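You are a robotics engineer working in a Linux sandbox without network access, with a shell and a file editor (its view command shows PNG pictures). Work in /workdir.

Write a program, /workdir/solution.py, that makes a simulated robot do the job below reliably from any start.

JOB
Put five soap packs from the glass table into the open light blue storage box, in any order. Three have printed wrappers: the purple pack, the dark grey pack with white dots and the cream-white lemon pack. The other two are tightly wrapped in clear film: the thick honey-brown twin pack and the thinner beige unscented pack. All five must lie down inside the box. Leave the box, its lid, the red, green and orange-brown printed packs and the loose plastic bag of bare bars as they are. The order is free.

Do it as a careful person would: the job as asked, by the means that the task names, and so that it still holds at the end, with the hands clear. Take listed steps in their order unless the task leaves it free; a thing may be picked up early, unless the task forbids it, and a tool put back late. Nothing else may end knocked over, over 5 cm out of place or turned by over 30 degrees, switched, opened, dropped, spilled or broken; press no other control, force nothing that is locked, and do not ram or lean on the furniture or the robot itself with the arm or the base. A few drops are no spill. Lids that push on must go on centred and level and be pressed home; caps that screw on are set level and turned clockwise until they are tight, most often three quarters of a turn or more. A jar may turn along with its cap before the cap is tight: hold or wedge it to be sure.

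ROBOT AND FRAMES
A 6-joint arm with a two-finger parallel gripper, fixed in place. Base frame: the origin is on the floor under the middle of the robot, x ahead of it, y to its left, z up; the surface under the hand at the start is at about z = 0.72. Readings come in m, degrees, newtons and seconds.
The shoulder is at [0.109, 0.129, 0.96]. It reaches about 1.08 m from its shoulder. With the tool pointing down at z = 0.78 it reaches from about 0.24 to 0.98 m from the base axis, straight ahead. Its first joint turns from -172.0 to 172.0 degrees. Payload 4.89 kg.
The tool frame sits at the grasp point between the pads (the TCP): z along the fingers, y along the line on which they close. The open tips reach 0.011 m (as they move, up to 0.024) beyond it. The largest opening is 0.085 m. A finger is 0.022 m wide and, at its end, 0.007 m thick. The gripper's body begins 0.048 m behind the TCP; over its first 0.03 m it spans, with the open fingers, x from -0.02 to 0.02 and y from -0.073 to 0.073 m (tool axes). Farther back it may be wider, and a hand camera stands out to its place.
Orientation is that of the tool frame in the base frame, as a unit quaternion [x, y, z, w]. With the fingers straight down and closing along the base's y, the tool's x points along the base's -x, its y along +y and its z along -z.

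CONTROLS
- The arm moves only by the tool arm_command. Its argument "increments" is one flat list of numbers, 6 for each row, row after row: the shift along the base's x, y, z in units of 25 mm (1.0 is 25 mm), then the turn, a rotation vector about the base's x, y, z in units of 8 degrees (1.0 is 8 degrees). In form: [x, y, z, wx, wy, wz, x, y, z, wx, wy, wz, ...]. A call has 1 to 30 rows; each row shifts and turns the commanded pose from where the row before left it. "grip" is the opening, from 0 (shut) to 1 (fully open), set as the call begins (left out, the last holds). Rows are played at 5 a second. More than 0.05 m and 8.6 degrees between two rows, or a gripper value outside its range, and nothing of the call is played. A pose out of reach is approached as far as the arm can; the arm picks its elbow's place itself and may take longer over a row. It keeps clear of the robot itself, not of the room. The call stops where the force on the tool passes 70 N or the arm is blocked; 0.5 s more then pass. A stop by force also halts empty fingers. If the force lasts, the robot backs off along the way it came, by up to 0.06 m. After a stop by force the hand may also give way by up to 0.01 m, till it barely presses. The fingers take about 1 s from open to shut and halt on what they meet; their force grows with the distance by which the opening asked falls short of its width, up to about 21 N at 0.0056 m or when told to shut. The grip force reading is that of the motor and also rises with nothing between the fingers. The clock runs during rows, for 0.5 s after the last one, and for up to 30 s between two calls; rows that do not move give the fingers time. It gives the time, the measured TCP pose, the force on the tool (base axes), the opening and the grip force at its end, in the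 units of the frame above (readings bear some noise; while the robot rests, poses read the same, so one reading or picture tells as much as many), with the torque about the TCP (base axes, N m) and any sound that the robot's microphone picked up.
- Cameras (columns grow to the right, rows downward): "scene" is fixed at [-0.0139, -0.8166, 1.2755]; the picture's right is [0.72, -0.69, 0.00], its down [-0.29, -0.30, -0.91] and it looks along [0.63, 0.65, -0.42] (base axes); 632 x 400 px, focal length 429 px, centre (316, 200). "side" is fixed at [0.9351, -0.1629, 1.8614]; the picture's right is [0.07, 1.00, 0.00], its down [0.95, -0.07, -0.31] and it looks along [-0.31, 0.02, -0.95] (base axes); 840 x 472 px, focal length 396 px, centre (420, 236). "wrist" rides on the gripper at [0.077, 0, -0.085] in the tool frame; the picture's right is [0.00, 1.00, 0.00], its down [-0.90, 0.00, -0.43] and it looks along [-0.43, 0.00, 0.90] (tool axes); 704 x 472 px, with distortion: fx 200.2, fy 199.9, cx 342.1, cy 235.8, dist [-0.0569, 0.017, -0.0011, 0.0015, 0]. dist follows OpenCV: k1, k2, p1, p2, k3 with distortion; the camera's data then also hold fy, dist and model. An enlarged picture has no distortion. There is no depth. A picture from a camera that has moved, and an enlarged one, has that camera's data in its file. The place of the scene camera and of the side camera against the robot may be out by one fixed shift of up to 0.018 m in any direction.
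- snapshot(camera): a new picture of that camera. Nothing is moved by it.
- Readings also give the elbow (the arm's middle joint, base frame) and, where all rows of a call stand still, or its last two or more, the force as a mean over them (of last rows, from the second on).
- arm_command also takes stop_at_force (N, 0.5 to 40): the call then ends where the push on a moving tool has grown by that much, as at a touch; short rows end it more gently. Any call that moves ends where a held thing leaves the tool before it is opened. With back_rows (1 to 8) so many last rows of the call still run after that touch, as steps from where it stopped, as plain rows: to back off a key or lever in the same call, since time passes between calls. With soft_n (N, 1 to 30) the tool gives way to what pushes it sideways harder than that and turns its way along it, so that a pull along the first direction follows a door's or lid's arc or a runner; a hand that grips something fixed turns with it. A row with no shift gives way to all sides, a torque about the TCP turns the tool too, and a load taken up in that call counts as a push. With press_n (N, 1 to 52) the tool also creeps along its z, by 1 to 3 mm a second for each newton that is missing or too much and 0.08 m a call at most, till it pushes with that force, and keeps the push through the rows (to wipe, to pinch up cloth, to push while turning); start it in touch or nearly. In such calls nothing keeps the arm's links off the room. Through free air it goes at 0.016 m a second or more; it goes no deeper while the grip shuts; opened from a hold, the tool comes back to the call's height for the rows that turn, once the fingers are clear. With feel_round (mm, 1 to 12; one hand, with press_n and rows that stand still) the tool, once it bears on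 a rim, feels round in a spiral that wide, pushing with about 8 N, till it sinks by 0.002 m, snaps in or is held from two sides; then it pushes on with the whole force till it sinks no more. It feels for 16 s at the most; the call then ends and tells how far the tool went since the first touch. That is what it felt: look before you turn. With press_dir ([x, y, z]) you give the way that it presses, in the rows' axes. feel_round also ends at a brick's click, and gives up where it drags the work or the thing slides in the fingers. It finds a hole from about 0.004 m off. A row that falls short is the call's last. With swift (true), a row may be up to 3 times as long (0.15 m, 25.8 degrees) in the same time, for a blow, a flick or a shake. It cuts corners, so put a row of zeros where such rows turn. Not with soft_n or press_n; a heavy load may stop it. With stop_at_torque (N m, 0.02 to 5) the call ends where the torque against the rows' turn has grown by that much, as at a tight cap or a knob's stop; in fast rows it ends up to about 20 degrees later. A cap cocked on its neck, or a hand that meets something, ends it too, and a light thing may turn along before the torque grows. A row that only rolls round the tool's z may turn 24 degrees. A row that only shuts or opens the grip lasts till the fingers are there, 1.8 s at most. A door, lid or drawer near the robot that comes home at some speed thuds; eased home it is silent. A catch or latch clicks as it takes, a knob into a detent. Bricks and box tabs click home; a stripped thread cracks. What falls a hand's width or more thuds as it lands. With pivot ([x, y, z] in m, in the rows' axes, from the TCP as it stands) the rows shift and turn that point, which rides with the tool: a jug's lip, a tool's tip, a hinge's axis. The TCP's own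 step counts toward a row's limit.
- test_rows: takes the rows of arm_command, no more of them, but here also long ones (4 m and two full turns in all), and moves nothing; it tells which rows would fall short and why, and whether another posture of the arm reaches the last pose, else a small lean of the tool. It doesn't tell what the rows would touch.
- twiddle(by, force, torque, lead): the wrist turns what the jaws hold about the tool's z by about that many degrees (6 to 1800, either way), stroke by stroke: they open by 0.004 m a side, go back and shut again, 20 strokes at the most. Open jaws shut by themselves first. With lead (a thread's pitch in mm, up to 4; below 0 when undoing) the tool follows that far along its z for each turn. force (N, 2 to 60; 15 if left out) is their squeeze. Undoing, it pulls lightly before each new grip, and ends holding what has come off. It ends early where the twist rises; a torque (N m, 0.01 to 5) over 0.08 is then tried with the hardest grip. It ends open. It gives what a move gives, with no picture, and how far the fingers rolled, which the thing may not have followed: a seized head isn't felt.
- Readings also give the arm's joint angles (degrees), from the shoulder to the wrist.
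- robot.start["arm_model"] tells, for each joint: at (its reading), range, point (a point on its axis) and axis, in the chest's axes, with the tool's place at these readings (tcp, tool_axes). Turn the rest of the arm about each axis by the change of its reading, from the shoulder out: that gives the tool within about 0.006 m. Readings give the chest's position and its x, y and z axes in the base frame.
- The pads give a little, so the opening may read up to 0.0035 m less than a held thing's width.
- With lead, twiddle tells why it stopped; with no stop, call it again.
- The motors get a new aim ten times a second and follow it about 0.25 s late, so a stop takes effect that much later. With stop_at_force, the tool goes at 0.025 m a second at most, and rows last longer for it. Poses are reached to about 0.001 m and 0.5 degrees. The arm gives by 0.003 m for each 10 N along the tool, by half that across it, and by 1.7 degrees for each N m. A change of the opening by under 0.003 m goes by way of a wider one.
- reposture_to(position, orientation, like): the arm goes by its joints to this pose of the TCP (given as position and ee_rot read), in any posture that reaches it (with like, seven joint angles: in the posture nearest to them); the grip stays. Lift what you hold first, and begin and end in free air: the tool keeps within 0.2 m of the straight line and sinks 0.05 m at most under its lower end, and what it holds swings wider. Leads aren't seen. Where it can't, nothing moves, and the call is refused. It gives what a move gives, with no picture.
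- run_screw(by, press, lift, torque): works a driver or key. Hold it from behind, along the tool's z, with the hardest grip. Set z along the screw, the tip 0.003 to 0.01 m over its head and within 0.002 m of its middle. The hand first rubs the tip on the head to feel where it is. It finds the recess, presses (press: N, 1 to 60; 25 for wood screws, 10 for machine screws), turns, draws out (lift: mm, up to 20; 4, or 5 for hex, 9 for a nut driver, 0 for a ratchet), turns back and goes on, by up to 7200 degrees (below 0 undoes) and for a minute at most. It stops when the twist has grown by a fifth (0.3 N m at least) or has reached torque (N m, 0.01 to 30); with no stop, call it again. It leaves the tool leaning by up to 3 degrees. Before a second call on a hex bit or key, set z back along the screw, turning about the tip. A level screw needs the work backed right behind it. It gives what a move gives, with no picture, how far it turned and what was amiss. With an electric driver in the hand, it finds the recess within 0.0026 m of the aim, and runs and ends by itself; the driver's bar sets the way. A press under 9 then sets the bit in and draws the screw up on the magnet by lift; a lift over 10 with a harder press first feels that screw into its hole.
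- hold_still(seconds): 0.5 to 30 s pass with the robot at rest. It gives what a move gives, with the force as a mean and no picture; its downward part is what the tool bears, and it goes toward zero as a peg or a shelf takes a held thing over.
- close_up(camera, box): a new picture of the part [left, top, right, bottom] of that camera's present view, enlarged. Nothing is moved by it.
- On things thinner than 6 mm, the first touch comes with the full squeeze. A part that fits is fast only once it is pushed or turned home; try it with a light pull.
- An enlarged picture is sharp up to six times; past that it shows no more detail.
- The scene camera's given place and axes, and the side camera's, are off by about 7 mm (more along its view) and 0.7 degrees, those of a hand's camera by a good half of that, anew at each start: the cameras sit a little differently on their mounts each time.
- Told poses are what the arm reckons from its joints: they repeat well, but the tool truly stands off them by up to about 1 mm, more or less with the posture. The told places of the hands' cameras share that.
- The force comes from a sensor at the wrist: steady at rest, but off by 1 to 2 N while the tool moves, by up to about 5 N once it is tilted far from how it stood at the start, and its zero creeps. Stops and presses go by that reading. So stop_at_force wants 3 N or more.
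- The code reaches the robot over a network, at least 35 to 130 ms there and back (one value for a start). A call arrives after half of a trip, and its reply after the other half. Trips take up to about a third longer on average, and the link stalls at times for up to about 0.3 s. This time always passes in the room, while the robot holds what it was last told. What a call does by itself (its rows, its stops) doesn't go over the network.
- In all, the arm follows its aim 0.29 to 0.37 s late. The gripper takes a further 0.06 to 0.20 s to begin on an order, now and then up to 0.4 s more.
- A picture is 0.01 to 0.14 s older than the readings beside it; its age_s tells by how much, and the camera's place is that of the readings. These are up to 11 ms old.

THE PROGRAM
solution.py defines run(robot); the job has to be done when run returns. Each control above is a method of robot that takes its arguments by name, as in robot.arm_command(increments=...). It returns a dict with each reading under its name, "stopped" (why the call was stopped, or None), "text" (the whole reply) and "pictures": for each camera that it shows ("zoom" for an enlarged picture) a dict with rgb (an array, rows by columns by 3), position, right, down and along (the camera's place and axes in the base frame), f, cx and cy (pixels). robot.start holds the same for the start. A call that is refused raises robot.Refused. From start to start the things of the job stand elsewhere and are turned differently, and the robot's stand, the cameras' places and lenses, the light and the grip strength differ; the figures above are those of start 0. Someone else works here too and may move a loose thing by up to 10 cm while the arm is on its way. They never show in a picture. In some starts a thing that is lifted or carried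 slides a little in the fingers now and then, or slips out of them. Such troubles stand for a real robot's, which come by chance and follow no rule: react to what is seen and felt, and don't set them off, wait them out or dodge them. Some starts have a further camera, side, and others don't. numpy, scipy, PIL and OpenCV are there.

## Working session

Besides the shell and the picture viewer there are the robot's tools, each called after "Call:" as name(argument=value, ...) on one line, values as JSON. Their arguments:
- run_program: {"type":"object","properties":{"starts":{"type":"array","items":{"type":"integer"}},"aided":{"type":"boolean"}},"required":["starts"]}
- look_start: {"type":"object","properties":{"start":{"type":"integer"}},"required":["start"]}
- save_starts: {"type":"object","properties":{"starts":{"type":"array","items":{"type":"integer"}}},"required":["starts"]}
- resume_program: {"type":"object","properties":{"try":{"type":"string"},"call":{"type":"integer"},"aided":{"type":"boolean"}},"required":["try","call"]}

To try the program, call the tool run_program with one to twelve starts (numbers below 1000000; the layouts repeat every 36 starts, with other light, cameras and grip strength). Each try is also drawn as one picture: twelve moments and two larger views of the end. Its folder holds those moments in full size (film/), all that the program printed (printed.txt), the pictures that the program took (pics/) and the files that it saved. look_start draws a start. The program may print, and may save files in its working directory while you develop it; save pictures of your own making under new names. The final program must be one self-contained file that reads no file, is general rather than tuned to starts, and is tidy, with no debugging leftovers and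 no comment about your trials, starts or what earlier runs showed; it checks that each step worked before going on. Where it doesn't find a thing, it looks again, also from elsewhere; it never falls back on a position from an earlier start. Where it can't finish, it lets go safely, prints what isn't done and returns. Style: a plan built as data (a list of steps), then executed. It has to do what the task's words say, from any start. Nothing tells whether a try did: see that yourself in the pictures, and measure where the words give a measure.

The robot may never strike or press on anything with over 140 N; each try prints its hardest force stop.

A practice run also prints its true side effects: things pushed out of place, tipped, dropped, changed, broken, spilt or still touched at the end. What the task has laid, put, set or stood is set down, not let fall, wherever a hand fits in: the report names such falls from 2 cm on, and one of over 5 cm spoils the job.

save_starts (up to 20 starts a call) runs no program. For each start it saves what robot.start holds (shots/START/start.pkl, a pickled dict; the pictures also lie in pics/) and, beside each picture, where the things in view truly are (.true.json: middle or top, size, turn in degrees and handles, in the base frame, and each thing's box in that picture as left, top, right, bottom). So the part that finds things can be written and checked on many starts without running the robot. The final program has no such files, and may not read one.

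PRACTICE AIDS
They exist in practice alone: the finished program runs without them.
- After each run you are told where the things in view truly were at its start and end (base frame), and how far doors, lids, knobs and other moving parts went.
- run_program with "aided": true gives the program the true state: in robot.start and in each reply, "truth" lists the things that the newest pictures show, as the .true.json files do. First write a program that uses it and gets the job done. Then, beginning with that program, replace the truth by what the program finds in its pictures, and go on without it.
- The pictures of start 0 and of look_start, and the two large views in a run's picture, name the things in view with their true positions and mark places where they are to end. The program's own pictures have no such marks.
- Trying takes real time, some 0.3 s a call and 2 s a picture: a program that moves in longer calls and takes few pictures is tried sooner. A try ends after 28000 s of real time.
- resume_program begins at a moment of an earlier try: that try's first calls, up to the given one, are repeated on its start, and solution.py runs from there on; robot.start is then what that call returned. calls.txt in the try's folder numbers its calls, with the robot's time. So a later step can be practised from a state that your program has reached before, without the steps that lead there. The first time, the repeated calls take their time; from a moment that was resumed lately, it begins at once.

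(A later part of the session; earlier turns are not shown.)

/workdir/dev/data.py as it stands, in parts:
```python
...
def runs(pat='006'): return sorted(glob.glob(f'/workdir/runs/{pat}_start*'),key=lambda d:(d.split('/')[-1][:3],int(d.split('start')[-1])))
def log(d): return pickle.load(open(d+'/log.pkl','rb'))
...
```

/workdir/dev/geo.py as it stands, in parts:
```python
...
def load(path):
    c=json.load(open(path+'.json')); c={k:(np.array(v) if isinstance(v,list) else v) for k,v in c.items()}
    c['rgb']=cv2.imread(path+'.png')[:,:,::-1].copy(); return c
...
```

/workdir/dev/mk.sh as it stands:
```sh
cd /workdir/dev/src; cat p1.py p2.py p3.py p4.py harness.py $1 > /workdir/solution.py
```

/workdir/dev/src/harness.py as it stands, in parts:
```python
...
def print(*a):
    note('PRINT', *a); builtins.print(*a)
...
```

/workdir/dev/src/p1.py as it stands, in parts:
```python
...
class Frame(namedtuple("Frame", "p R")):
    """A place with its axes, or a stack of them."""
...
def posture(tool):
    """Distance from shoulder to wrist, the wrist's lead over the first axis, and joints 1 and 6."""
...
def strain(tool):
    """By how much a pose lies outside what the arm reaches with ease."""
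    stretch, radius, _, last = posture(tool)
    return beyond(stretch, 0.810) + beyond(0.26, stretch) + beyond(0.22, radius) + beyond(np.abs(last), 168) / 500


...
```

```bash
cd /workdir; cat dev/src/p4.py; cat dev/src/harness.py 2>/dev/null || cat dev/harness.py
```

```text
# ---------------------------------------------------------------- the job

# A pack's number is the place along the box, from its middle, where it should best lie.
PLAN = [
    ("find_box",),
    ("survey",),
    ("inspect_box",),
    ("stow", "lemon", 0.0),
    ("stow", "beige", -0.03),
    ("stow", "twin", 0.06),
    ("stow", "grey", -0.03),
    ("stow", "purple", 0.058),
    ("review",),
    ("withdraw",),
]
WANTED = {step[1]: step[2] for step in PLAN if step[0] == "stow"}
ATTEMPTS = 14
SAFE = RIM + 0.06  # a height of the TCP at which the empty hand clears everything

# Survey poses: radius, bearing from that of the box, height, heading from the bearing, pitch.
SURVEY = [(0.48, -5, 1.08, 30, 30), (0.60, -42, 1.08, 90, 25), (0.68, -5, 1.10, 180, 25), (0.58, 28, 1.08, 260, 25)]
WIDER_SURVEY = [(0.76, 24, 1.06, 60, 25), (0.45, 15, 1.04, 120, 15), (0.45, -45, 1.04, 120, 15),
                (0.72, -55, 1.06, 60, 25), (0.78, -25, 1.06, 45, 28)]
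FROM_BOTH_SIDES = [(-0.01, -0.07), (-0.01, 0.07)]
FROM_BOTH_ENDS = [(0.06, 0.0), (-0.09, 0.0)]


class Job:
    def __init__(self, robot):
        self.arm = Arm(robot)
        self.views = []  # taken while the camera's mounting is not yet known
        self.box = self.white = None
        self.things = []
        self.homes = []  # places on the table where a pack has lain
        self.stowed = set()

    # What is known

    def known(self, name):
        return next((thing for thing in self.things if thing.name == name), None)

    def others(self, name):
        return [thing for thing in self.things if thing.name != name]

    def remember(self, pack):
        self.things = self.others(pack.name) + [pack]

    def inside(self, thing):
        return room_in_box(self.box, thing.frame.p) > -RIM_WIDTH

    def contents(self, but=None):
        return [thing for thing in self.others(but) if self.inside(thing)]

    def lies_in_box(self, pack):
        return self.inside(pack) and pack.tilt < 20 and pack.top < RIM + 0.004

    def appearance(self, name, boxed):
        kind = KINDS[name]
        return self.white + kind.look + BOX_LIGHT * boxed, kind.vary * BOX_VARY ** boxed

    # Looking

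    def look_from(self, tool):
        self.arm.move(tool, 0.048, grip=1.0)
        return self.arm.look()

    def look_round(self, poses):
        return [self.look_from(tool_frame(polar(radius, angle, z), angle + heading, pitch))
                for radius, offset, z, heading, pitch in poses for angle in [bearing(self.box.p) + offset]]

    def look_down(self, point, heading, offsets):
        return [self.look_from(looking_down(point, heading, offset)) for offset in offsets]

    def look_into_box(self):
        return self.look_from(tool_frame(self.box.world(np.array([[-0.07, 0, 1.0]]))[0], attitude(self.box.R)[0], 25))

    def find_box(self):
        self.arm.move(self.arm.tool.at_height(max(self.arm.tool.p[2], SAFE)), grip=1.0)
        self.views = [self.arm.look()]
        for angle in (0, -40, 30, -75):
            self.views.append(self.look_from(tool_frame(polar(0.5, angle, 1.15), angle + 25, 40)))
            self.box, match = spot_box(self.views[-1])
            if match > 0.3:
                self.views.append(self.look_into_box())
                self.box, match = fit_box(self.views[-1], self.box, 0.09)
                if match > 0.45:
                    self.white = np.r_[rim_shade(self.views[-1], self.box), 0]
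                    return
        self.box = None
        raise Trouble("the box was not found")

    def survey(self):
        """Calibrate the camera on views all over the table and find the things in them."""
        over_box = len(self.views) - 1
        self.views += self.look_round(SURVEY)
        self.arm.mount = calibrate(self.views)
        views = [view.remounted(self.arm.mount) for view in self.views]
        self.box, _ = fit_box(views[over_box], self.box)
        self.take_stock(views)
        self.homes = [thing.frame.p for thing in self.things if thing.name in WANTED]

    def take_stock(self, views):
        kept = [thing for thing in self.things if self.inside(thing) and (thing.name in self.stowed or thing.name not in WANTED)]
        outline = box_outline(self.box)
        found, self.white = inventory([view.without(outline) for view in views], self.white,
                                      [name for name in KINDS if name not in self.stowed],
                                      polar(0.55, bearing(self.box.p) / 2 - 12, 0), (0.46, 0.72))
        self.things = kept + [thing for thing in found if apart(thing.frame.p, SHOULDER) < 1.1]

    def inspect_box(self):
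        """Find the packs that are in the box already."""
        views = self.look_down(self.box.p, attitude(self.box.R)[0], FROM_BOTH_SIDES)
        self.follow_box(views[0])
        offers = []
        for name in KINDS.keys() - WANTED.keys():
            chart = Chart(views, self.box.p + (FLOOR + KINDS[name].size[2]) * UP, 0.15)
            offers += [(value, lying(name, row, row[2], FLOOR))
                       for value, row in chart.find(KINDS[name].face, *self.appearance(name, True), 4) if value > 2]
        for _, thing in sorted(offers, key=lambda offer: -offer[0]):
            if self.inside(thing) and all(other.distance(thing.frame.p) > 0.02 for other in self.things):
                self.things.append(fit_pack([Silhouette(view, thing.frame.p) for view in views], thing, ON_LEVEL)[0])

    def follow_box(self, view):
        """Check that the box is where it was, and move it with its contents if not."""
        box, match = fit_box(view, self.box)
        if match < 0.5:
            box, match = fit_box(view, self.box, 0.12)
        if match < 0.45:
            raise Trouble("the box is not where it was")
        if apart(box.world(RIM_HALF * [(1, 1), (-1, -1)] @ np.eye(2, 3)), self.box.world(RIM_HALF * [(1, 1), (-1, -1)] @ np.eye(2, 3))).max() > 0.005:
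            self.things = [Thing(thing.name, box.carrying(thing.frame.seen_from(self.box))) if self.inside(thing) else thing
                           for thing in self.things]
            self.box = box

    def recognise(self, views, guess):
        """The pack near the guess in these views and its rating, or None."""
        name, boxed = guess.name, self.inside(guess)
        if not boxed:
            views = [view.without(box_outline(self.box)) for view in views]
        chart = Chart(views, guess.frame.at_height(guess.top).p, 0.2)
        offers = []
        for value, row in chart.find(KINDS[name].face, *self.appearance(name, boxed), 3):
            pack = lying(name, row, row[2], guess.top - KINDS[name].size[2])
            rivals = [chart.rate(row[None], KINDS[name].face, *self.appearance(other.name, boxed), 0.004)[0]
                      for other in self.others(name) if apart(other.frame.p, row) < 0.04]
            if value > max(rivals + [3]) and self.inside(pack) == boxed:
                offers.append((value - 20 * apart(row, guess.frame.p), pack))
        if not offers:
            return None
        pack = max(offers, key=lambda offer: offer[0])[1]
        outlines = [Silhouette(view, pack.frame.p) for view in views]
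        flat, _ = fit_pack(outlines, pack, ON_LEVEL)
        free, free_fit = fit_pack(outlines, flat, ANYHOW)
        flat, flat_fit = fit_pack(outlines, flat, ON_LEVEL / 2, learn=False)
        note("recognise", name, [round(o[0], 1) for o in offers], flat_fit, free_fit, free.tilt, free.frame.p - flat.frame.p)
        return free if free_fit > flat_fit + 0.06 else flat

    def examine(self, guess):
        heading = attitude(self.box.R if self.inside(guess) else stance(guess)[0].R)[0]
        views = self.look_down(guess.frame.p, heading, FROM_BOTH_SIDES)
        return self.recognise(views, guess)

    def locate(self, name):
        """Measure a pack from close by; where it is not found, look for it again from elsewhere."""
        searches = [SURVEY, WIDER_SURVEY + SURVEY]
        for _ in range(8):
            guess = self.known(name)
            if guess is None:
                if not searches:
                    break
                self.take_stock(self.look_round(searches.pop(0)))
                continue
            pack = self.examine(guess)
            self.things = self.others(name) + ([pack] if pack else [])
            if pack and apart(pack.frame.p, guess.frame.p) < 0.04:
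                return pack
        return None

    # Handling

    def pick(self, pack, grasp):
        arm = self.arm
        above = grasp.tool.shifted(0.055 * grasp.way)
        arm.move(above.at_height(max(SAFE, above.p[2])), grip=grasp.opening / WIDEST)
        arm.move(above, 0.03)
        seen, fit = fit_pack([Silhouette(arm.look(), pack.frame.p)], pack, ON_LEVEL)
        shift = (seen.frame.p - pack.frame.p) * (1, 1, 0)
        note("low", pack.name, fit, shift)
        if fit < 0.7 or np.linalg.norm(shift) > 0.01:
            raise Trouble("it is no longer where it was measured")
        goal = grasp.tool.shifted(shift / 2)
        arm.move(goal.shifted(0.035 * grasp.way), 0.02)
        if arm.feel(goal, 0.004) > 0.005 and arm.feel(goal, 0.002) > 0.005:
            self.failed.append(grasp.tool.p)
            raise Trouble("the fingers met something on the way down")
        arm.set_opening(0, rows=1)
        if abs(arm.opening - grasp.hold.width) > 0.006:
            self.failed.append(grasp.tool.p)
            arm.set_opening(grasp.opening)
            raise Trouble("the fingers did not close on it")
        arm.hold = grasp.hold

    def carry(self, place):
        """Lift the held pack and bring it over the place, high enough for the rim only near the box."""
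        arm = self.arm
        sag = max(tool.p[2] - tool.world(arm.hold.pack.corners)[:, 2].min() for tool in (arm.tool, place))
        low = max([thing.top for thing in self.others(arm.hold.pack.name) if not self.inside(thing)] + [TABLE + 0.06]) + 0.03
        high = RIM + 0.028

        def raised(tool):
            outside = -room_in_box(self.box, tool.p * (1, 1, 0) + RIM * UP)
            z = np.maximum(high - beyond(outside, 0.15), low) + sag
            return Frame(vectors(tool.p[..., 0], tool.p[..., 1], z), tool.R)

        arm.move(raised(arm.tool), 0.03)
        arm.glide(raised(arm.route(place)), 0.035)

    def lower(self, place):
        """Lower the held pack till it bears on something; False if that is well above the place."""
        arm = self.arm
        if arm.tool.p[2] > place.p[2] + 0.035:
            arm.move(place.at_height(arm.tool.p[2]), 0.01)
            arm.feel(place.shifted(0.025 * UP), 0.005)
        for _ in range(3):
            left = arm.feel(place.shifted(-0.035 * UP), 0.0025) - 0.035
            note("lower", left, arm.state["stopped"])
            if left < 0.02:
                return True
        return False

    def let_go(self, gap):
        arm = self.arm
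        pack, arm.hold = Thing(arm.hold.pack.name, arm.tool.carrying(arm.hold.pack.frame)), None
        arm.set_opening(arm.opening + gap)
        return pack

    def put_in_box(self, liked):
        arm, name = self.arm, self.arm.hold.pack.name
        value, place, level = plan_place(arm.hold, liked, self.box, self.contents(name), self.shunned)
        if value < -0.25:
            return self.put_on_table()
        self.carry(place)
        self.follow_box(arm.look().without(arm.tool.world(arm.hold.pack.corners * (1.2, 1.2, 1))))
        value, place, level = plan_place(arm.hold, liked, self.box, self.contents(name), self.shunned)
        note("place", value, self.box.local(place.p), attitude(place.R @ FLIP), level)
        if not self.lower(place):
            self.shunned.append(self.box.local(place.carrying(arm.hold.pack.frame).p)[1])
            raise Trouble("it met something on its way into the box")
        pack = self.let_go(0.006)
        self.remember(lying(name, pack.frame.p, attitude(self.box.R)[0], level))

    def put_on_table(self):
        arm, name = self.arm, self.arm.hold.pack.name
        others, middle = self.others(name), np.mean(self.homes, 0)
        spots = np.concatenate([np.linspace(home, middle, 5) for home in self.homes])
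        room = np.min([thing.distance(spots) for thing in others] + [distance_to_wall(self.box, spots)], 0)
        spot = spots[np.argmax(np.minimum(room, 0.13) - 0.05 * apart(spots, middle))]
        place = plan_relaying(arm.hold, spot, self.box, others)
        self.carry(place)
        self.lower(place)
        pack = self.let_go(0.02)
        self.remember(lying(name, pack.frame.p, attitude(stance(pack)[0].R)[0]))
        arm.move(arm.tool.shifted(-0.05 * arm.tool.R[:, 2]), 0.01)

    def rise(self):
        if self.arm.tool.p[2] < SAFE:
            self.arm.move(self.arm.tool.at_height(SAFE), 0.02)

    def note_slip(self):
        """Expect a pack that has slipped to lie under the hand."""
        arm = self.arm
        pack, arm.hold = Thing(arm.hold.pack.name, arm.tool.carrying(arm.hold.pack.frame)), None
        under = [thing.heights(pack.frame.p * (1, 1, 0)) for thing in self.contents(pack.name)]
        self.remember(lying(pack.name, pack.frame.p, attitude(stance(pack)[0].R)[0], max(under + [TABLE])))

    def free_hand(self):
        """Lay down whatever is held and take the hand up."""
        try:
            if self.arm.hold:
                self.put_on_table()
        except Slipped:
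            self.note_slip()
        self.rise()

    def transfer(self, pack, liked):
        name = pack.name
        best_lean = max((4, 8, 12, 16), key=lambda lean: plan_place(
            usual_hold(name, lean), liked, self.box, self.contents(name), self.shunned)[0] - abs(lean - 10) / 1e4)
        grasp = plan_grasp(pack, best_lean, self.box, self.others(name), self.failed)
        if grasp is None:
            raise Trouble("there is no room for the fingers")
        note("grasp", best_lean, attitude(grasp.tool.R @ FLIP), grasp.opening, grasp.hold.pack.frame.p)
        self.pick(pack, grasp)
        self.put_in_box(liked)

    def stow(self, name, liked):
        """Work on a pack till it is seen to lie in the box."""
        self.stowed.discard(name)
        self.failed, self.shunned = [], []
        for attempt in range(ATTEMPTS + 1):
            try:
                pack = self.locate(name)
                if pack and self.lies_in_box(pack):
                    self.stowed.add(name)
                    return
                if pack is None or attempt == ATTEMPTS:
                    break
                self.transfer(pack, liked)
            except Trouble as trouble:
                print(f"{name} pack: {trouble}")
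                if isinstance(trouble, Slipped):
                    self.note_slip()
            self.free_hand()
        raise Trouble(f"the {name} pack " + ("could not be laid in the box" if self.known(name) else "was not found"))

    def review(self):
        """Look again at the packs on top, which later work may have upset."""
        for name in list(WANTED)[:-1]:
            pack = self.known(name)
            if name in self.stowed and all(other.heights(pack.frame.p * (1, 1, 0)) < pack.top for other in self.contents(name)):
                self.stow(name, WANTED[name])

    def withdraw(self):
        self.free_hand()
        self.arm.move(tool_frame(polar(0.6, bearing(self.arm.tool.p), 1.08), bearing(self.arm.tool.p) + 45, 20), grip=1.0)


def run(robot):
    job = Job(robot)
    for action, *arguments in PLAN:
        try:
            getattr(job, action)(*arguments)
        except Trouble as trouble:
            print(f"Step {action} failed: {trouble}.")
            if job.box is None:
                break
    missing = [name for name in WANTED if name not in job.stowed]
    print(f"Not done, not lying in the box: {', '.join(missing)}." if missing else "All five packs lie in the box.")


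# ======== development harness
import pickle, traceback, builtins, time
TRACE, LOG = [], []
def note(*a):
    with np.printoptions(precision=4, suppress=True):
        TRACE.append(' '.join(('%.4f' % x) if isinstance(x, (float, np.floating)) else str(np.array(x)) if isinstance(x, tuple) else str(x) for x in a))
def print(*a):
    note('PRINT', *a); builtins.print(*a)
class Spy:
    def __init__(s, robot): s.r = robot; s.start = robot.start; s.Refused = robot.Refused; s.state = robot.start; s.n = 0
    def arm_command(s, **k):
        s.state = r = s.r.arm_command(**k); s.n += 1
        note('   [%d] t=%.1f rows %d' % (s.n, r['time'], len(k['increments']) // 6), r['position'], 'F', r['ft_force'], 'w', r['grip_width'], 'j6', r['joint angles'][6], r['stopped'] or '')
        return r
    def snapshot(s, **k):
        r = s.r.snapshot(**k); s.n += 1
        tag = [f.name for f in traceback.extract_stack() if f.name in ('find_box', 'survey', 'inspect_box', 'examine', 'locate', 'pick', 'put_in_box', 'gather')]
        LOG.append(dict(tag=tag[-1] if tag else '', call=s.n, state={k: v for k, v in s.state.items() if k not in ('pictures', 'text', 'truth')}, pic=r['pictures']['wrist'], truth=r.get('truth'),
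                        known=[(t.name, tuple(t.frame)) for t in JOB[0].things], box=None if JOB[0].box is None else tuple(JOB[0].box), white=JOB[0].white, mount=tuple(JOB[0].arm.mount)))
        note('   [%d] picture' % s.n, len(LOG) - 1, LOG[-1]['tag'])
        return r
JOB = []
_init, _run = Job.__init__, run
def _keep(self, robot): _init(self, robot); JOB[:] = [self]
Job.__init__ = _keep
def run(robot):
    try:
        _run(Spy(robot))
    finally:
        for t in JOB[0].things: note('END', t.name, t.frame.p, t.tilt)
        pickle.dump(LOG, open('log.pkl', 'wb')); open('trace.txt', 'w').write('\n'.join(TRACE))
```

```bash
cd /workdir; ls runs/007_start0; grep -v '^   \[' runs/007_start0/trace.txt; echo ------; grep -n -B14 -A6 'met something' runs/007_start0/trace.txt
```

```text
calls.txt
film
film.png
log.pkl
pics
printed.txt
solution.py
trace.txt
recognise lemon [np.float64(13.4), np.float64(7.3)] 1.2155 1.2174 1.7719 [ 0.      0.0002 -0.0011]
grasp 8 [110.9615   8.       0.    ] 0.0780 [ 0.0008 -0.      0.0126]
low lemon 1.2455 [-0.0003 -0.0002 -0.    ]
place -0.0119 [-0.003   0.0007  0.7516] [24.9398  9.2536 -0.2021] 0.7230
lower -0.0012 stopped in row 13: the force on the tool changed by as much as was asked; the commanded pose now lies on the row's line, as far along as the tool got
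recognise lemon [np.float64(13.9)] 1.2542 1.2627 2.3082 [ 0.0001 -0.      0.002 ]
recognise beige [np.float64(12.9)] 1.0532 1.0659 0.2888 [ 0.0006  0.0004 -0.0037]
grasp 8 [-20.3349   8.       0.    ] 0.0850 [0.0011 0.     0.0084]
low beige 1.1527 [ 0.0021  0.0003 -0.    ]
place -0.0350 [-0.0024 -0.03    0.7832] [24.9398  7.9928 -0.0296] 0.7580
lower -0.0003 stopped in row 12: the force on the tool changed by as much as was asked; the commanded pose now lies on the row's line, as far along as the tool got
recognise beige [np.float64(13.5)] 1.1414 1.1583 8.0501 [-0.0002  0.0004  0.0027]
recognise twin [np.float64(12.9)] 1.2997 1.3068 0.2024 [ 0.0005  0.     -0.0032]
grasp 8 [91.3863  8.      0.    ] 0.0840 [-0.0001  0.      0.0188]
low twin 1.3799 [-0.      0.0031  0.    ]
place -0.0373 [-0.0025  0.0581  0.8102] [24.081   8.0209  5.0232] 0.7580
lower -0.0019 stopped in row 14: the force on the tool changed by as much as was asked; the commanded pose now lies on the row's line, as far along as the tool got
recognise twin [np.float64(12.4)] 1.3329 1.3578 5.6904 [ 0.     -0.0012  0.0012]
recognise grey [np.float64(12.3)] 1.2074 1.2161 7.6268 [ 0.0005 -0.0001  0.0001]
grasp 8 [-114.8559   23.1078  -10.5763] 0.0780 [0.0241 0.     0.0287]
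low grey 1.2039 [-0.0002 -0.0006  0.    ]
place -0.0707 [-0.0341 -0.03    0.828 ] [25.0152 21.2077 -0.008 ] 0.7920
lower 0.0255 stopped in row 3: the force on the tool changed by as much as was asked; the commanded pose now lies on the row's line, as far along as the tool got
lower 0.0231 stopped in row 3: the force on the tool changed by as much as was asked; the commanded pose now lies on the row's line, as far along as the tool got
lower 0.0217 stopped in row 3: the force on the tool changed by as much as was asked; the commanded pose now lies on the row's line, as far along as the tool got
PRINT grey pack: it met something on its way into the box
lower 0.0041 stopped in row 11: the force on the tool changed by as much as was asked; the commanded pose now lies on the row's line, as far along as the tool got
recognise grey [np.float64(11.4), np.float64(2.4)] 1.1845 1.2027 1.0082 [ 0.0005 -0.0002 -0.003 ]
grasp 12 [ 6.6887 12.      0.    ] 0.0780 [ 0.0015 -0.      0.0117]
low grey 1.2180 [-0.0012  0.     -0.    ]
place -0.0770 [-0.0039 -0.045   0.8192] [25.0152 11.9975 -0.0888] 0.7920
lower 0.0006 stopped in row 12: the force on the tool changed by as much as was asked; the commanded pose now lies on the row's line, as far along as the tool got
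recognise grey [np.float64(12.4), np.float64(8.0)] 1.0771 1.1110 13.4642 [ 0.0026  0.0016 -0.0025]
recognise purple [np.float64(13.4), np.float64(2.8), np.float64(3.9)] 1.2074 1.2077 0.9048 [-0.0001  0.     -0.0002]
grasp 12 [10.9899 12.      0.    ] 0.0840 [ 0.0011 -0.      0.0125]
low purple 1.2230 [ 0.0012  0.0001 -0.    ]
place -0.0970 [-0.0038  0.058   0.8465] [25.0152 11.9843 -0.0017] 0.8200
lower 0.0003 stopped in row 13: the force on the tool changed by as much as was asked; the commanded pose now lies on the row's line, as far along as the tool got
recognise purple [np.float64(13.1), np.float64(8.0), np.float64(10.1)] 1.2098 1.2249 10.4283 [-0.0004  0.0008 -0.0009]
recognise grey [np.float64(12.0), np.float64(8.6)] 1.0510 1.0887 14.3024 [ 0.0022  0.0016 -0.0025]
PRINT All five packs lie in the box.
END mint [ 0.6745 -0.2502  0.7345] 0.0000
END red [ 0.7455 -0.2192  0.7375] 0.0000
END red [ 0.6504 -0.1306  0.7375] 0.0000
END green [ 0.7296 -0.0871  0.742 ] 0.0000
END orange [ 0.7537 -0.3512  0.74  ] 0.0000
END bag [ 0.7088 -0.5111  0.75  ] 0.0000
END red [ 0.9327 -0.2428  0.7405] 0.0000
END red [ 0.873  -0.1152  0.7405] 0.0000
END lemon [ 0.9036 -0.1785  0.738 ] 0.0000
END beige [ 0.9151 -0.2042  0.775 ] 0.0000
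END twin [ 0.8755 -0.1259  0.789 ] 0.0000
END purple [ 0.8783 -0.1276  0.8345] 0.0000
END grey [ 0.9234 -0.2211  0.808 ] 0.0000
------
117-   [96] t=197.2 rows 1 [0.3629, -0.0464, 0.7525] F [0.6, 0.1, -0.4] w 0.0588 j6 -82.1000 
118-   [97] t=199.2 rows 6 [0.3629, -0.0467, 0.8478] F [0.1, 0.2, -3.4] w 0.0576 j6 -82.3000 
119-   [98] t=205.9 rows 30 [0.7673, -0.1712, 0.9359] F [0.2, 0.6, -1.9] w 0.0571 j6 71.3000 
120-   [99] t=209.2 rows 13 [0.8866, -0.224, 0.9348] F [0.0, 0.9, -1.3] w 0.0559 j6 129.1000 
121-   [100] picture 30 put_in_box
122-place -0.0707 [-0.0341 -0.03    0.828 ] [25.0152 21.2077 -0.008 ] 0.7920
123-   [101] t=210.6 rows 2 [0.8851, -0.2212, 0.9356] F [0.3, 0.3, -1.7] w 0.0559 j6 128.1000 
124-   [102] t=215.0 rows 17 [0.8849, -0.2215, 0.8538] F [-0.1, 0.2, -1.5] w 0.0559 j6 128.0000 stopped in row 17: the force on the tool changed by as much as was asked; the commanded pose now lies on the row's line, as far along as the tool got
125-   [103] t=216.3 rows 25 [0.8852, -0.2212, 0.8535] F [0.0, 0.2, -2.1] w 0.0559 j6 128.0000 stopped in row 3: the force on the tool changed by as much as was asked; the commanded pose now lies on the row's line, as far along as the tool got
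126-lower 0.0255 stopped in row 3: the force on the tool changed by as much as was asked; the commanded pose now lies on the row's line, as far along as the tool got
127-   [104] t=217.5 rows 25 [0.8846, -0.2209, 0.8511] F [0.2, 0.3, -2.0] w 0.0559 j6 128.0000 stopped in row 3: the force on the tool changed by as much as was asked; the commanded pose now lies on the row's line, as far along as the tool got
128-lower 0.0231 stopped in row 3: the force on the tool changed by as much as was asked; the commanded pose now lies on the row's line, as far along as the tool got
129-   [105] t=218.8 rows 24 [0.885, -0.221, 0.8497] F [0.0, -0.1, -1.8] w 0.0559 j6 127.9000 stopped in row 3: the force on the tool changed by as much as was asked; the commanded pose now lies on the row's line, as far along as the tool got
130-lower 0.0217 stopped in row 3: the force on the tool changed by as much as was asked; the commanded pose now lies on the row's line, as far along as the tool got
131:PRINT grey pack: it met something on its way into the box
132-   [106] t=220.7 rows 5 [0.8846, -0.2214, 0.9344] F [-0.4, 0.8, -2.0] w 0.0559 j6 127.9000 
133-   [107] t=225.0 rows 18 [0.4748, -0.2203, 0.8461] F [0.3, 0.4, -1.8] w 0.0559 j6 119.1000 
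134-   [108] t=226.1 rows 2 [0.4749, -0.2204, 0.8463] F [0.4, 0.3, -1.7] w 0.0559 j6 119.1000 
135-   [109] t=229.7 rows 14 [0.4747, -0.2213, 0.7774] F [-0.3, 0.3, -1.7] w 0.0559 j6 120.0000 
136-   [110] t=232.4 rows 24 [0.4742, -0.2212, 0.757] F [0.0, 0.6, 0.5] w 0.0559 j6 118.8000 stopped in row 11: the force on the tool changed by as much as was asked; the commanded pose now lies on the row's line, as far along as the tool got
137-lower 0.0041 stopped in row 11: the force on the tool changed by as much as was asked; the commanded pose now lies on the row's line, as far along as the tool got
```

```bash
cd /workdir; grep -v '^   \[' runs/007_start37/trace.txt; cat dev/ld.py dev/data.py dev/sheet.py
```

```text
recognise lemon [np.float64(12.7), np.float64(11.4)] 1.2402 1.2441 4.1095 [-0.0002 -0.0001  0.    ]
grasp 8 [25.5416  8.      0.    ] 0.0780 [0.0008 0.     0.0126]
low lemon 1.2340 [ 0.0008  0.0002 -0.    ]
place -0.0165 [-0.0029  0.0001  0.7551] [24.9497  9.2474 -7.8815] 0.7230
lower -0.0007 stopped in row 12: the force on the tool changed by as much as was asked; the commanded pose now lies on the row's line, as far along as the tool got
recognise lemon [np.float64(12.8), np.float64(9.2)] 1.1914 1.1924 1.8913 [ 0.0005  0.0003 -0.0002]
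recognise beige [np.float64(12.5)] 1.0505 1.0689 0.2799 [ 0.0001  0.0003 -0.0037]
grasp 12 [90.0067 12.      0.    ] 0.0850 [ 0.0017 -0.      0.0085]
low beige 1.1066 [ 0.0002  0.0032 -0.    ]
place -0.0415 [-0.0017 -0.0282  0.7902] [ 24.9497  12.022  -12.5147] 0.7580
lower -0.0015 stopped in row 13: the force on the tool changed by as much as was asked; the commanded pose now lies on the row's line, as far along as the tool got
recognise beige [np.float64(13.1)] 1.0697 1.1063 11.6357 [-0.0017  0.0003  0.007 ]
recognise twin [np.float64(12.6)] 1.2804 1.2937 0.6414 [ 0.0006 -0.0002 -0.0031]
grasp 12 [94.1649 12.     -0.    ] 0.0840 [-0.0002 -0.      0.0188]
low twin 1.3705 [0.0012 0.0013 0.    ]
PRINT twin pack: it slipped out of the fingers
recognise twin [np.float64(11.8)] 1.2726 1.2937 1.0974 [-0.0011 -0.0017 -0.0034]
recognise twin [np.float64(12.4)] 1.2844 1.2986 0.5171 [ 0.0005 -0.0003 -0.0035]
grasp 12 [88.64 12.    0.  ] 0.0840 [-0.0002  0.      0.0188]
low twin 0.6168 [ 0.0105  0.0067 -0.    ]
PRINT twin pack: it is no longer where it was measured
recognise twin [np.float64(12.2)] 1.3210 1.3517 0.1638 [ 0.0001 -0.001  -0.0036]
recognise twin [np.float64(12.8)] 1.2697 1.2830 0.1380 [ 0.0006 -0.0003 -0.0036]
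grasp 12 [88.6058 12.     -0.    ] 0.0840 [-0.0002 -0.      0.0188]
low twin 1.3351 [ 0.0008  0.0005 -0.    ]
place -0.0441 [-0.0042  0.0591  0.8155] [24.9497 12.0411  6.0643] 0.7630
lower 0.0113 stopped in row 8: the force on the tool changed by as much as was asked; the commanded pose now lies on the row's line, as far along as the tool got
recognise twin [np.float64(11.6)] 1.3412 1.3779 6.3647 [-0.0006 -0.0001  0.0023]
recognise grey [np.float64(12.2)] 1.1791 1.1943 2.2548 [-0.0003  0.0001 -0.0027]
grasp 16 [-132.283   16.       0.   ] 0.0780 [ 0.0019 -0.      0.0118]
low grey 1.1091 [-0.0013  0.0003  0.    ]
PRINT grey pack: it slipped out of the fingers
recognise grey [np.float64(9.6)] 1.1949 1.2019 0.6869 [-0.0007  0.     -0.003 ]
recognise grey [np.float64(13.0)] 1.2135 1.2270 1.7481 [-0.0001  0.0004 -0.0031]
grasp 16 [ 2.4431 16.      0.    ] 0.0780 [ 0.0019 -0.      0.0118]
low grey 1.2123 [-0.003  -0.0003 -0.    ]
place -0.0721 [-0.0052 -0.0288  0.8224] [24.9497 16.635  -6.5127] 0.7920
lower -0.0012 stopped in row 12: the force on the tool changed by as much as was asked; the commanded pose now lies on the row's line, as far along as the tool got
recognise grey [np.float64(12.6), np.float64(3.1)] 0.9940 1.0193 8.9450 [ 0.0012  0.0016 -0.0047]
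recognise purple [np.float64(13.5)] 1.1913 1.1950 0.3744 [-0.     -0.     -0.0014]
grasp 8 [9.6234 8.     0.    ] 0.0840 [0.0008 0.     0.0124]
low purple 1.2205 [ 0.0025 -0.0002 -0.    ]
PRINT purple pack: it slipped out of the fingers
recognise purple [np.float64(11.0), np.float64(10.1), np.float64(2.0)] 1.1472 1.1501 2.0113 [-0.0002 -0.0002 -0.0008]
recognise purple [np.float64(13.5)] 1.1887 1.1920 0.0792 [ 0.0002 -0.     -0.0018]
grasp 8 [15.4676  8.      0.    ] 0.0840 [0.0008 0.     0.0124]
low purple 1.2143 [ 0.0017 -0.0001 -0.    ]
PRINT purple pack: it slipped out of the fingers
recognise purple [np.float64(11.6)] 1.1775 1.1823 3.2087 [-0.0004 -0.0001 -0.0011]
recognise purple [np.float64(13.4), np.float64(4.3)] 1.1845 1.1882 0.9862 [-0.      0.     -0.0018]
grasp 8 [16.1436  8.      0.    ] 0.0840 [0.0008 0.     0.0124]
low purple 1.2277 [0.0017 0.0002 0.    ]
PRINT purple pack: it slipped out of the fingers
recognise purple [np.float64(13.3), np.float64(4.7)] 1.1898 1.1917 1.3876 [ 0.0001 -0.     -0.0013]
grasp 8 [16.0113  8.     -0.    ] 0.0840 [ 0.0008 -0.      0.0124]
low purple 1.2185 [ 0.0016 -0.0001  0.    ]
place -0.1020 [-0.0025  0.058   0.8517] [24.9497  8.0111 -0.0121] 0.8250
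lower -0.0044 stopped in row 15: the force on the tool changed by as much as was asked; the commanded pose now lies on the row's line, as far along as the tool got
recognise purple [np.float64(13.6), np.float64(8.1)] 1.0785 1.1586 9.8167 [-0.0004  0.001  -0.0063]
recognise grey [np.float64(13.6)] 1.0250 1.0428 11.5697 [0.0041 0.0022 0.0004]
PRINT All five packs lie in the box.
END mint [ 0.7731 -0.2996  0.7345] 0.0000
END red [ 0.8449 -0.268   0.7375] 0.0000
END red [ 0.7483 -0.1791  0.7375] 0.0000
END green [ 0.8256 -0.1296  0.742 ] 0.0000
END orange [ 0.852  -0.3989  0.74  ] 0.0000
END bag [ 0.8053 -0.5615  0.75  ] 0.0000
END red [ 1.0312 -0.2914  0.7405] 0.0000
END orange [ 0.9721 -0.164   0.743 ] 0.0000
END lemon [ 1.0021 -0.2284  0.738 ] 0.0000
END beige [ 1.0124 -0.2547  0.775 ] 0.0000
END twin [ 0.9719 -0.1747  0.794 ] 0.0000
END purple [ 0.9759 -0.1738  0.8332] 9.8167
END grey [ 1.0123 -0.2574  0.808 ] 0.0000
import sys,os,time
exec(open('/workdir/dev/src/p1.py').read()+open('/workdir/dev/src/p2.py').read()+''.join(open(f'/workdir/dev/src/p{i}.py').read() for i in (3,4) if os.path.exists(f'/workdir/dev/src/p{i}.py')))
import data,pickle
from data import runs,log,boxof,rot,others,named
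np.set_printoptions(precision=1,suppress=True,linewidth=220)
ID=nudge(np.zeros(6))
def view(e,m=ID): s=e['state']; return View(e['pic'],Frame(np.array(s['position']),Rotation.from_quat(s['ee_rot']).as_matrix()),s['grip_width'],m)
def mount(d,L):
    f=d+'/mount.pkl'
    if not os.path.exists(f): pickle.dump(tuple(calibrate([view(e) for e in L[:7]])),open(f,'wb'))
    return Frame(*pickle.load(open(f,'rb')))
def boxframe(L): b,a=boxof(L); return Frame(np.r_[b,0],turn(a))
def draw(sils,pack,votes=True):
    out=[]
    for s in sils:
        a=np.uint8(s.rgb[:,:,::-1]).copy(); b=np.uint8(np.dstack([getattr(s,'votes',s.clear*0)*127+128]*3))
        for im in (a,b): cv2.polylines(im,[hull(s.cells(pack.frame.world(Silhouette.shape(pack.name))))],True,(0,0,255))
        out.append(np.vstack([a[::-1],b[::-1]]) if votes else a[::-1].copy())
    return out
def sheet(ims,cols,name='a.png'):
    ims=list(ims)
    while len(ims)%cols: ims.append(ims[0]*0)
    cv2.imwrite('/workdir/dev/'+name,np.vstack([np.hstack(ims[i:i+cols]) for i in range(0,len(ims),cols)]))
import pickle,glob,numpy as np
SIZES=dict(lemon=(.115,.056,.030),beige=(.119,.072,.034),twin=(.123,.062,.062),grey=(.119,.056,.032),purple=(.109,.062,.029))
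def runs(pat='006'): return sorted(glob.glob(f'/workdir/runs/{pat}_start*'),key=lambda d:(d.split('/')[-1][:3],int(d.split('start')[-1])))
def log(d): return pickle.load(open(d+'/log.pkl','rb'))
def boxof(L):
    for e in L:
        for t in e['truth'] or []:
            if t['name']=='storage box': return np.array(t['centre'][:2]),t['yaw']+90
def rot(a): a=np.radians(a); return np.array([[np.cos(a),-np.sin(a)],[np.sin(a),np.cos(a)]])
# distractors in the frame of the layout with the box at (0.903,-0.18), az 25
OTH=dict(red1=((.648,-.138),-66,(.115,.058,.035)),green=((.729,-.084),-77,(.123,.06,.044)),mint=((.676,-.255),-86,(.109,.062,.029)),red2=((.745,-.225),-89,(.115,.058,.035)),orange=((.755,-.355),-100,(.115,.058,.04)))
def others(box,baz):
    return {k:dict(centre=[*(box+rot(baz-25)@(np.array(p)-[.903,-.18])),.72+s[2]/2],yaw=y+baz-25,size=s,tilt=0) for k,(p,y,s) in OTH.items()}
def named(truth,box,baz):
    out={}; mint=np.array(others(box,baz)['mint']['centre'][:2])
    for t in truth:
        for n,s in SIZES.items():
            if tuple(t.get('size',()))==s and (n!='purple' or np.linalg.norm(t['centre'][:2]-mint)>.015): out[n]=t
    return out
from scipy.spatial.transform import Rotation
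def fixed(p,x):
    A=np.c_[p['right'],p['down'],p['along']]; R=A@Rotation.from_rotvec(x[3:]).as_matrix()
    q=dict(p); q.update(position=p['position']+A@x[:3],right=R[:,0],down=R[:,1],along=R[:,2]); return q
import pickle,sys,cv2,numpy as np
# sheet.py out cols scale run:tagprefix ...
out,cols,sc=sys.argv[1],int(sys.argv[2]),float(sys.argv[3]); ims=[]
for a in sys.argv[4:]:
    run,*tags=a.split(':')
    import glob
    d=glob.glob(f'/workdir/runs/{run}*')[0]
    for i,e in enumerate(pickle.load(open(d+'/log.pkl','rb'))):
        if any(e['tag'].startswith(t) or t==str(i) for t in tags):
            im=cv2.resize(e['pic']['rgb'][:,:,::-1],(int(704*sc),int(472*sc)),interpolation=cv2.INTER_AREA)
            cv2.putText(im,f"{run} {i} {e['tag']}",(5,16),0,0.5,(0,255,255),1); ims.append(im)
while len(ims)%cols: ims.append(ims[0]*0)
cv2.imwrite(out,np.vstack([np.hstack(ims[i:i+cols]) for i in range(0,len(ims),cols)]))
```

```bash
cd /workdir/dev; cat > q1.py <<'E'
from ld import *
np.set_printoptions(precision=3)
out=[]
for d in runs('006')+runs('007'):
    for e in log(d):
        s=e['state']; t=Frame(np.array(s['position']),Rotation.from_quat(s['ee_rot']).as_matrix())
        st,r,f,l=posture(t)
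        out.append((st,r,d[-10:],e['tag'],t.p,np.array(s['joint angles']),f,l))
out.sort(key=lambda o:o[0])
for o in out[:12]: print(*o)
import pickle
s=pickle.load(open('/workdir/shots/0/start.pkl','rb')); print(s['arm_model'])
E
python3 q1.py; sed -n 100,118p ../runs/007_start0/trace.txt
```

```text
0.20883151423964327 0.3210073651978618 06_start42 low grey [ 0.317 -0.16   0.801] [-50.9   0.1   0.  150.8 149.5  98.2 -79.6] -50.97465865430964 -79.56120041442058
0.21443794074647943 0.3224966618181719 06_start51 low grey [ 0.333 -0.095  0.8  ] [-42.4  -1.7   0.  149.9 141.7  94.8 -37. ] -42.36122148408978 -37.029174385074825
0.22565240185520805 0.29017806705124444 06_start48 high beige [ 0.314 -0.273  0.919] [-75.8 -20.3   0.  148.3 145.1  79.3 149. ] -75.74274468236915 149.14134500216062
0.23204977407929894 0.29859484045617984 06_start44 high lemon [0.42  0.118 0.92 ] [ -6.1 -17.9   0.  147.4 148.7  85.  165.9] -5.989462256708004 165.99352484575678
0.23922681006150404 0.30916089782208933 06_start48 high beige [ 0.409 -0.172  0.92 ] [-47.6 -14.9   0.  146.2 151.6  88.2 175.6] -47.61398867946716 175.63404855721674
0.2400460017207966 0.3051225452415893 06_start44 high lemon [ 0.443 -0.029  0.919] [-34.1 -17.9   0.  146.1 142.9  76.4 138.7] -34.102704763876936 138.68521963177463
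0.25617767893498317 0.32304808950602104 06_start38 high beige [ 0.441 -0.124  0.92 ] [-47.1 -14.6   0.  143.8 143.   75.6 134.7] -47.06255468121636 134.82013702126176
0.25838014702513507 0.3690132184207785 06_start38 low grey [ 0.397 -0.085  0.801] [-31.    6.1   0.  143.4 146.6  97.8 -69.7] -31.112008436584322 -69.82414556169763
0.2654504645957131 0.372215103077241 06_start52 low grey [ 0.371 -0.147  0.8  ] [-49.6   4.8   0.  142.4 139.2  88.3  12.7] -49.54282493939799 12.778834852662088
0.27217772174643445 0.3453240240601905 06_start43 high lemon [ 0.475 -0.108  0.92 ] [-38.3  -9.    0.  141.3 150.4  81.  155.1] -38.24962603058243 155.08856424920143
0.27358043128218207 0.3465252126600962 06_start44 high lemon [ 0.486 -0.058  0.92 ] [-31.   -8.8   0.  141.1 150.5  81.5 155.2] -30.991694860957935 155.26619592182354
0.27491765844095045 0.3860174710808419 06_start52 low lemon [0.448 0.026 0.799] [-21.5   8.4   0.  141.  147.   82.4  74.4] -21.41902768099624 74.35387759564266
{'at': [-20.77, 5.99, 0.0, 92.81, 98.77, 90.0, -20.76], 'range': [[-170.0, 170.0], [-95.0, 112.0], [0.0, 0.0], [2.0, 164.0], [-66.0, 273.0], [-170.0, 170.0], [-175.0, 175.0]], 'point': [[0.06, 0.0, 0.0], [0.1089, 0.129, 0.0], [0.1089, 0.129, 0.0], [0.1039, -0.0092, 0.4227], [0.4661, -0.1465, 0.3627], [0.5112, -0.0278, 0.3627], [0.6046, -0.0632, 0.2627]], 'axis': [[0.0, 0.0, 1.0], [0.3546, 0.935, 0.0], [0.0, 0.0, 0.0], [0.3546, 0.935, 0.0], [-0.3546, -0.935, 0.0], [-0.935, 0.3546, 0.0004], [-0.0004, 0.0001, -1.0]], 'slides': [False, False, False, False, False, False, False], 'tcp': [0.6046, -0.0632, 0.1206], 'tool_axes': [[-1.0, 0.0002, 0.0004], [0.0002, 1.0, 0.0001], [-0.0004, 0.0001, -1.0]]}
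   [83] t=173.7 rows 4 [0.8474, -0.22, 0.931] F [-0.1, 0.6, 0.1] w 0.0852 j6 128.7000 
   [84] picture 25 examine
   [85] t=175.6 rows 5 [0.7903, -0.0897, 0.9307] F [0.4, -0.2, 0.0] w 0.0852 j6 136.3000 
   [86] picture 26 examine
recognise twin [np.float64(12.4)] 1.3329 1.3578 5.6904 [ 0.     -0.0012  0.0012]
   [87] t=182.0 rows 27 [0.4369, -0.0328, 0.9311] F [0.7, 0.1, -1.0] w 0.0852 j6 -4.5000 
   [88] picture 27 examine
   [89] t=183.8 rows 5 [0.3878, -0.1629, 0.9304] F [0.6, 0.7, -0.6] w 0.0852 j6 -23.2000 
   [90] picture 28 examine
recognise grey [np.float64(12.3)] 1.2074 1.2161 7.6268 [ 0.0005 -0.0001  0.0001]
grasp 8 [-114.8559   23.1078  -10.5763] 0.0780 [0.0241 0.     0.0287]
   [91] t=188.9 rows 18 [0.3626, -0.0462, 0.9307] F [0.1, 0.0, -1.5] w 0.0785 j6 -81.8000 
   [92] t=191.0 rows 7 [0.3632, -0.0458, 0.8074] F [-0.1, -0.3, -0.6] w 0.0785 j6 -81.6000 
   [93] picture 29 pick
low grey 1.2039 [-0.0002 -0.0006  0.    ]
   [94] t=192.5 rows 3 [0.3631, -0.0456, 0.7879] F [0.3, -0.1, -1.4] w 0.0785 j6 -81.6000 
   [95] t=195.1 rows 9 [0.363, -0.0465, 0.7523] F [0.4, -0.2, -1.2] w 0.0785 j6 -82.1000 
   [96] t=197.2 rows 1 [0.3629, -0.0464, 0.7525] F [0.6, 0.1, -0.4] w 0.0588 j6 -82.1000 
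   [97] t=199.2 rows 6 [0.3629, -0.0467, 0.8478] F [0.1, 0.2, -3.4] w 0.0576 j6 -82.3000 
```

```bash
cd /workdir; python3 dev/sheet.py dev/a.png 2 1 007_start0:29:30:31:32; ls runs/007_start0/film; sed -n 95,108p runs/007_start0/calls.txt
```

```text
00_0s.png
01_25s.png
02_52s.png
03_71s.png
04_92s.png
05_111s.png
06_139s.png
07_168s.png
08_206s.png
09_243s.png
10_288s.png
11_322s.png
95 195.1 s arm_command
96 197.2 s arm_command
97 199.2 s arm_command
98 205.9 s arm_command
99 209.2 s arm_command
100 209.3 s snapshot
101 210.6 s arm_command
102 215.0 s arm_command
103 216.3 s arm_command
104 217.5 s arm_command
105 218.8 s arm_command
106 220.7 s arm_command
107 225.0 s arm_command
108 226.1 s arm_command
```

View /workdir/dev/a.png

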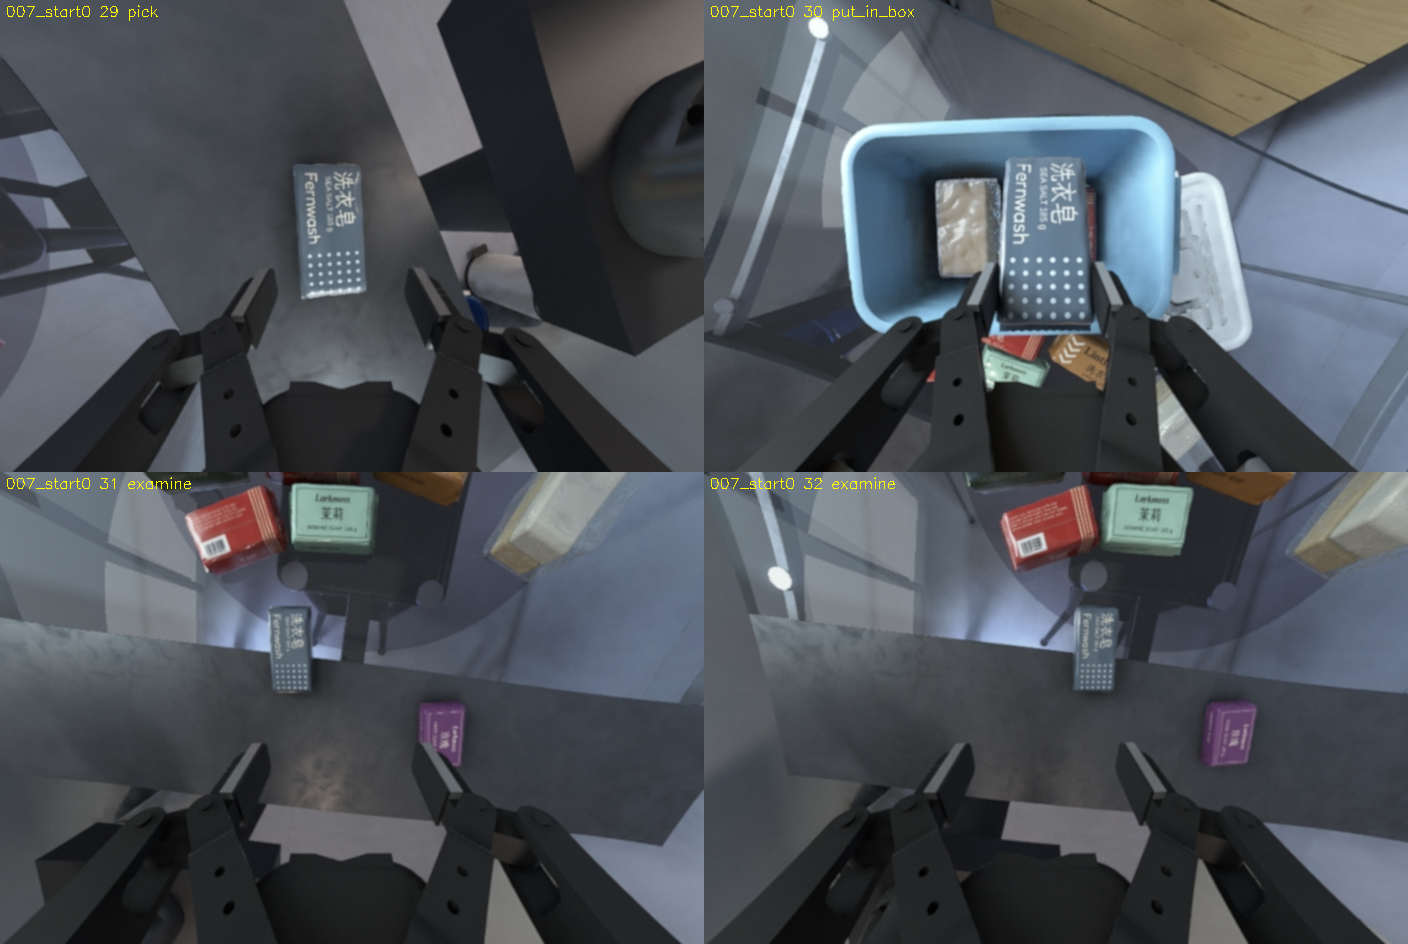

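```bash
cd /workdir; sed -i 's/beyond(0.26, stretch)/beyond(0.17, stretch)/' dev/src/p1.py; sh dev/mk.sh; python3 -m py_compile solution.py && echo ok
```

```text
ok
```

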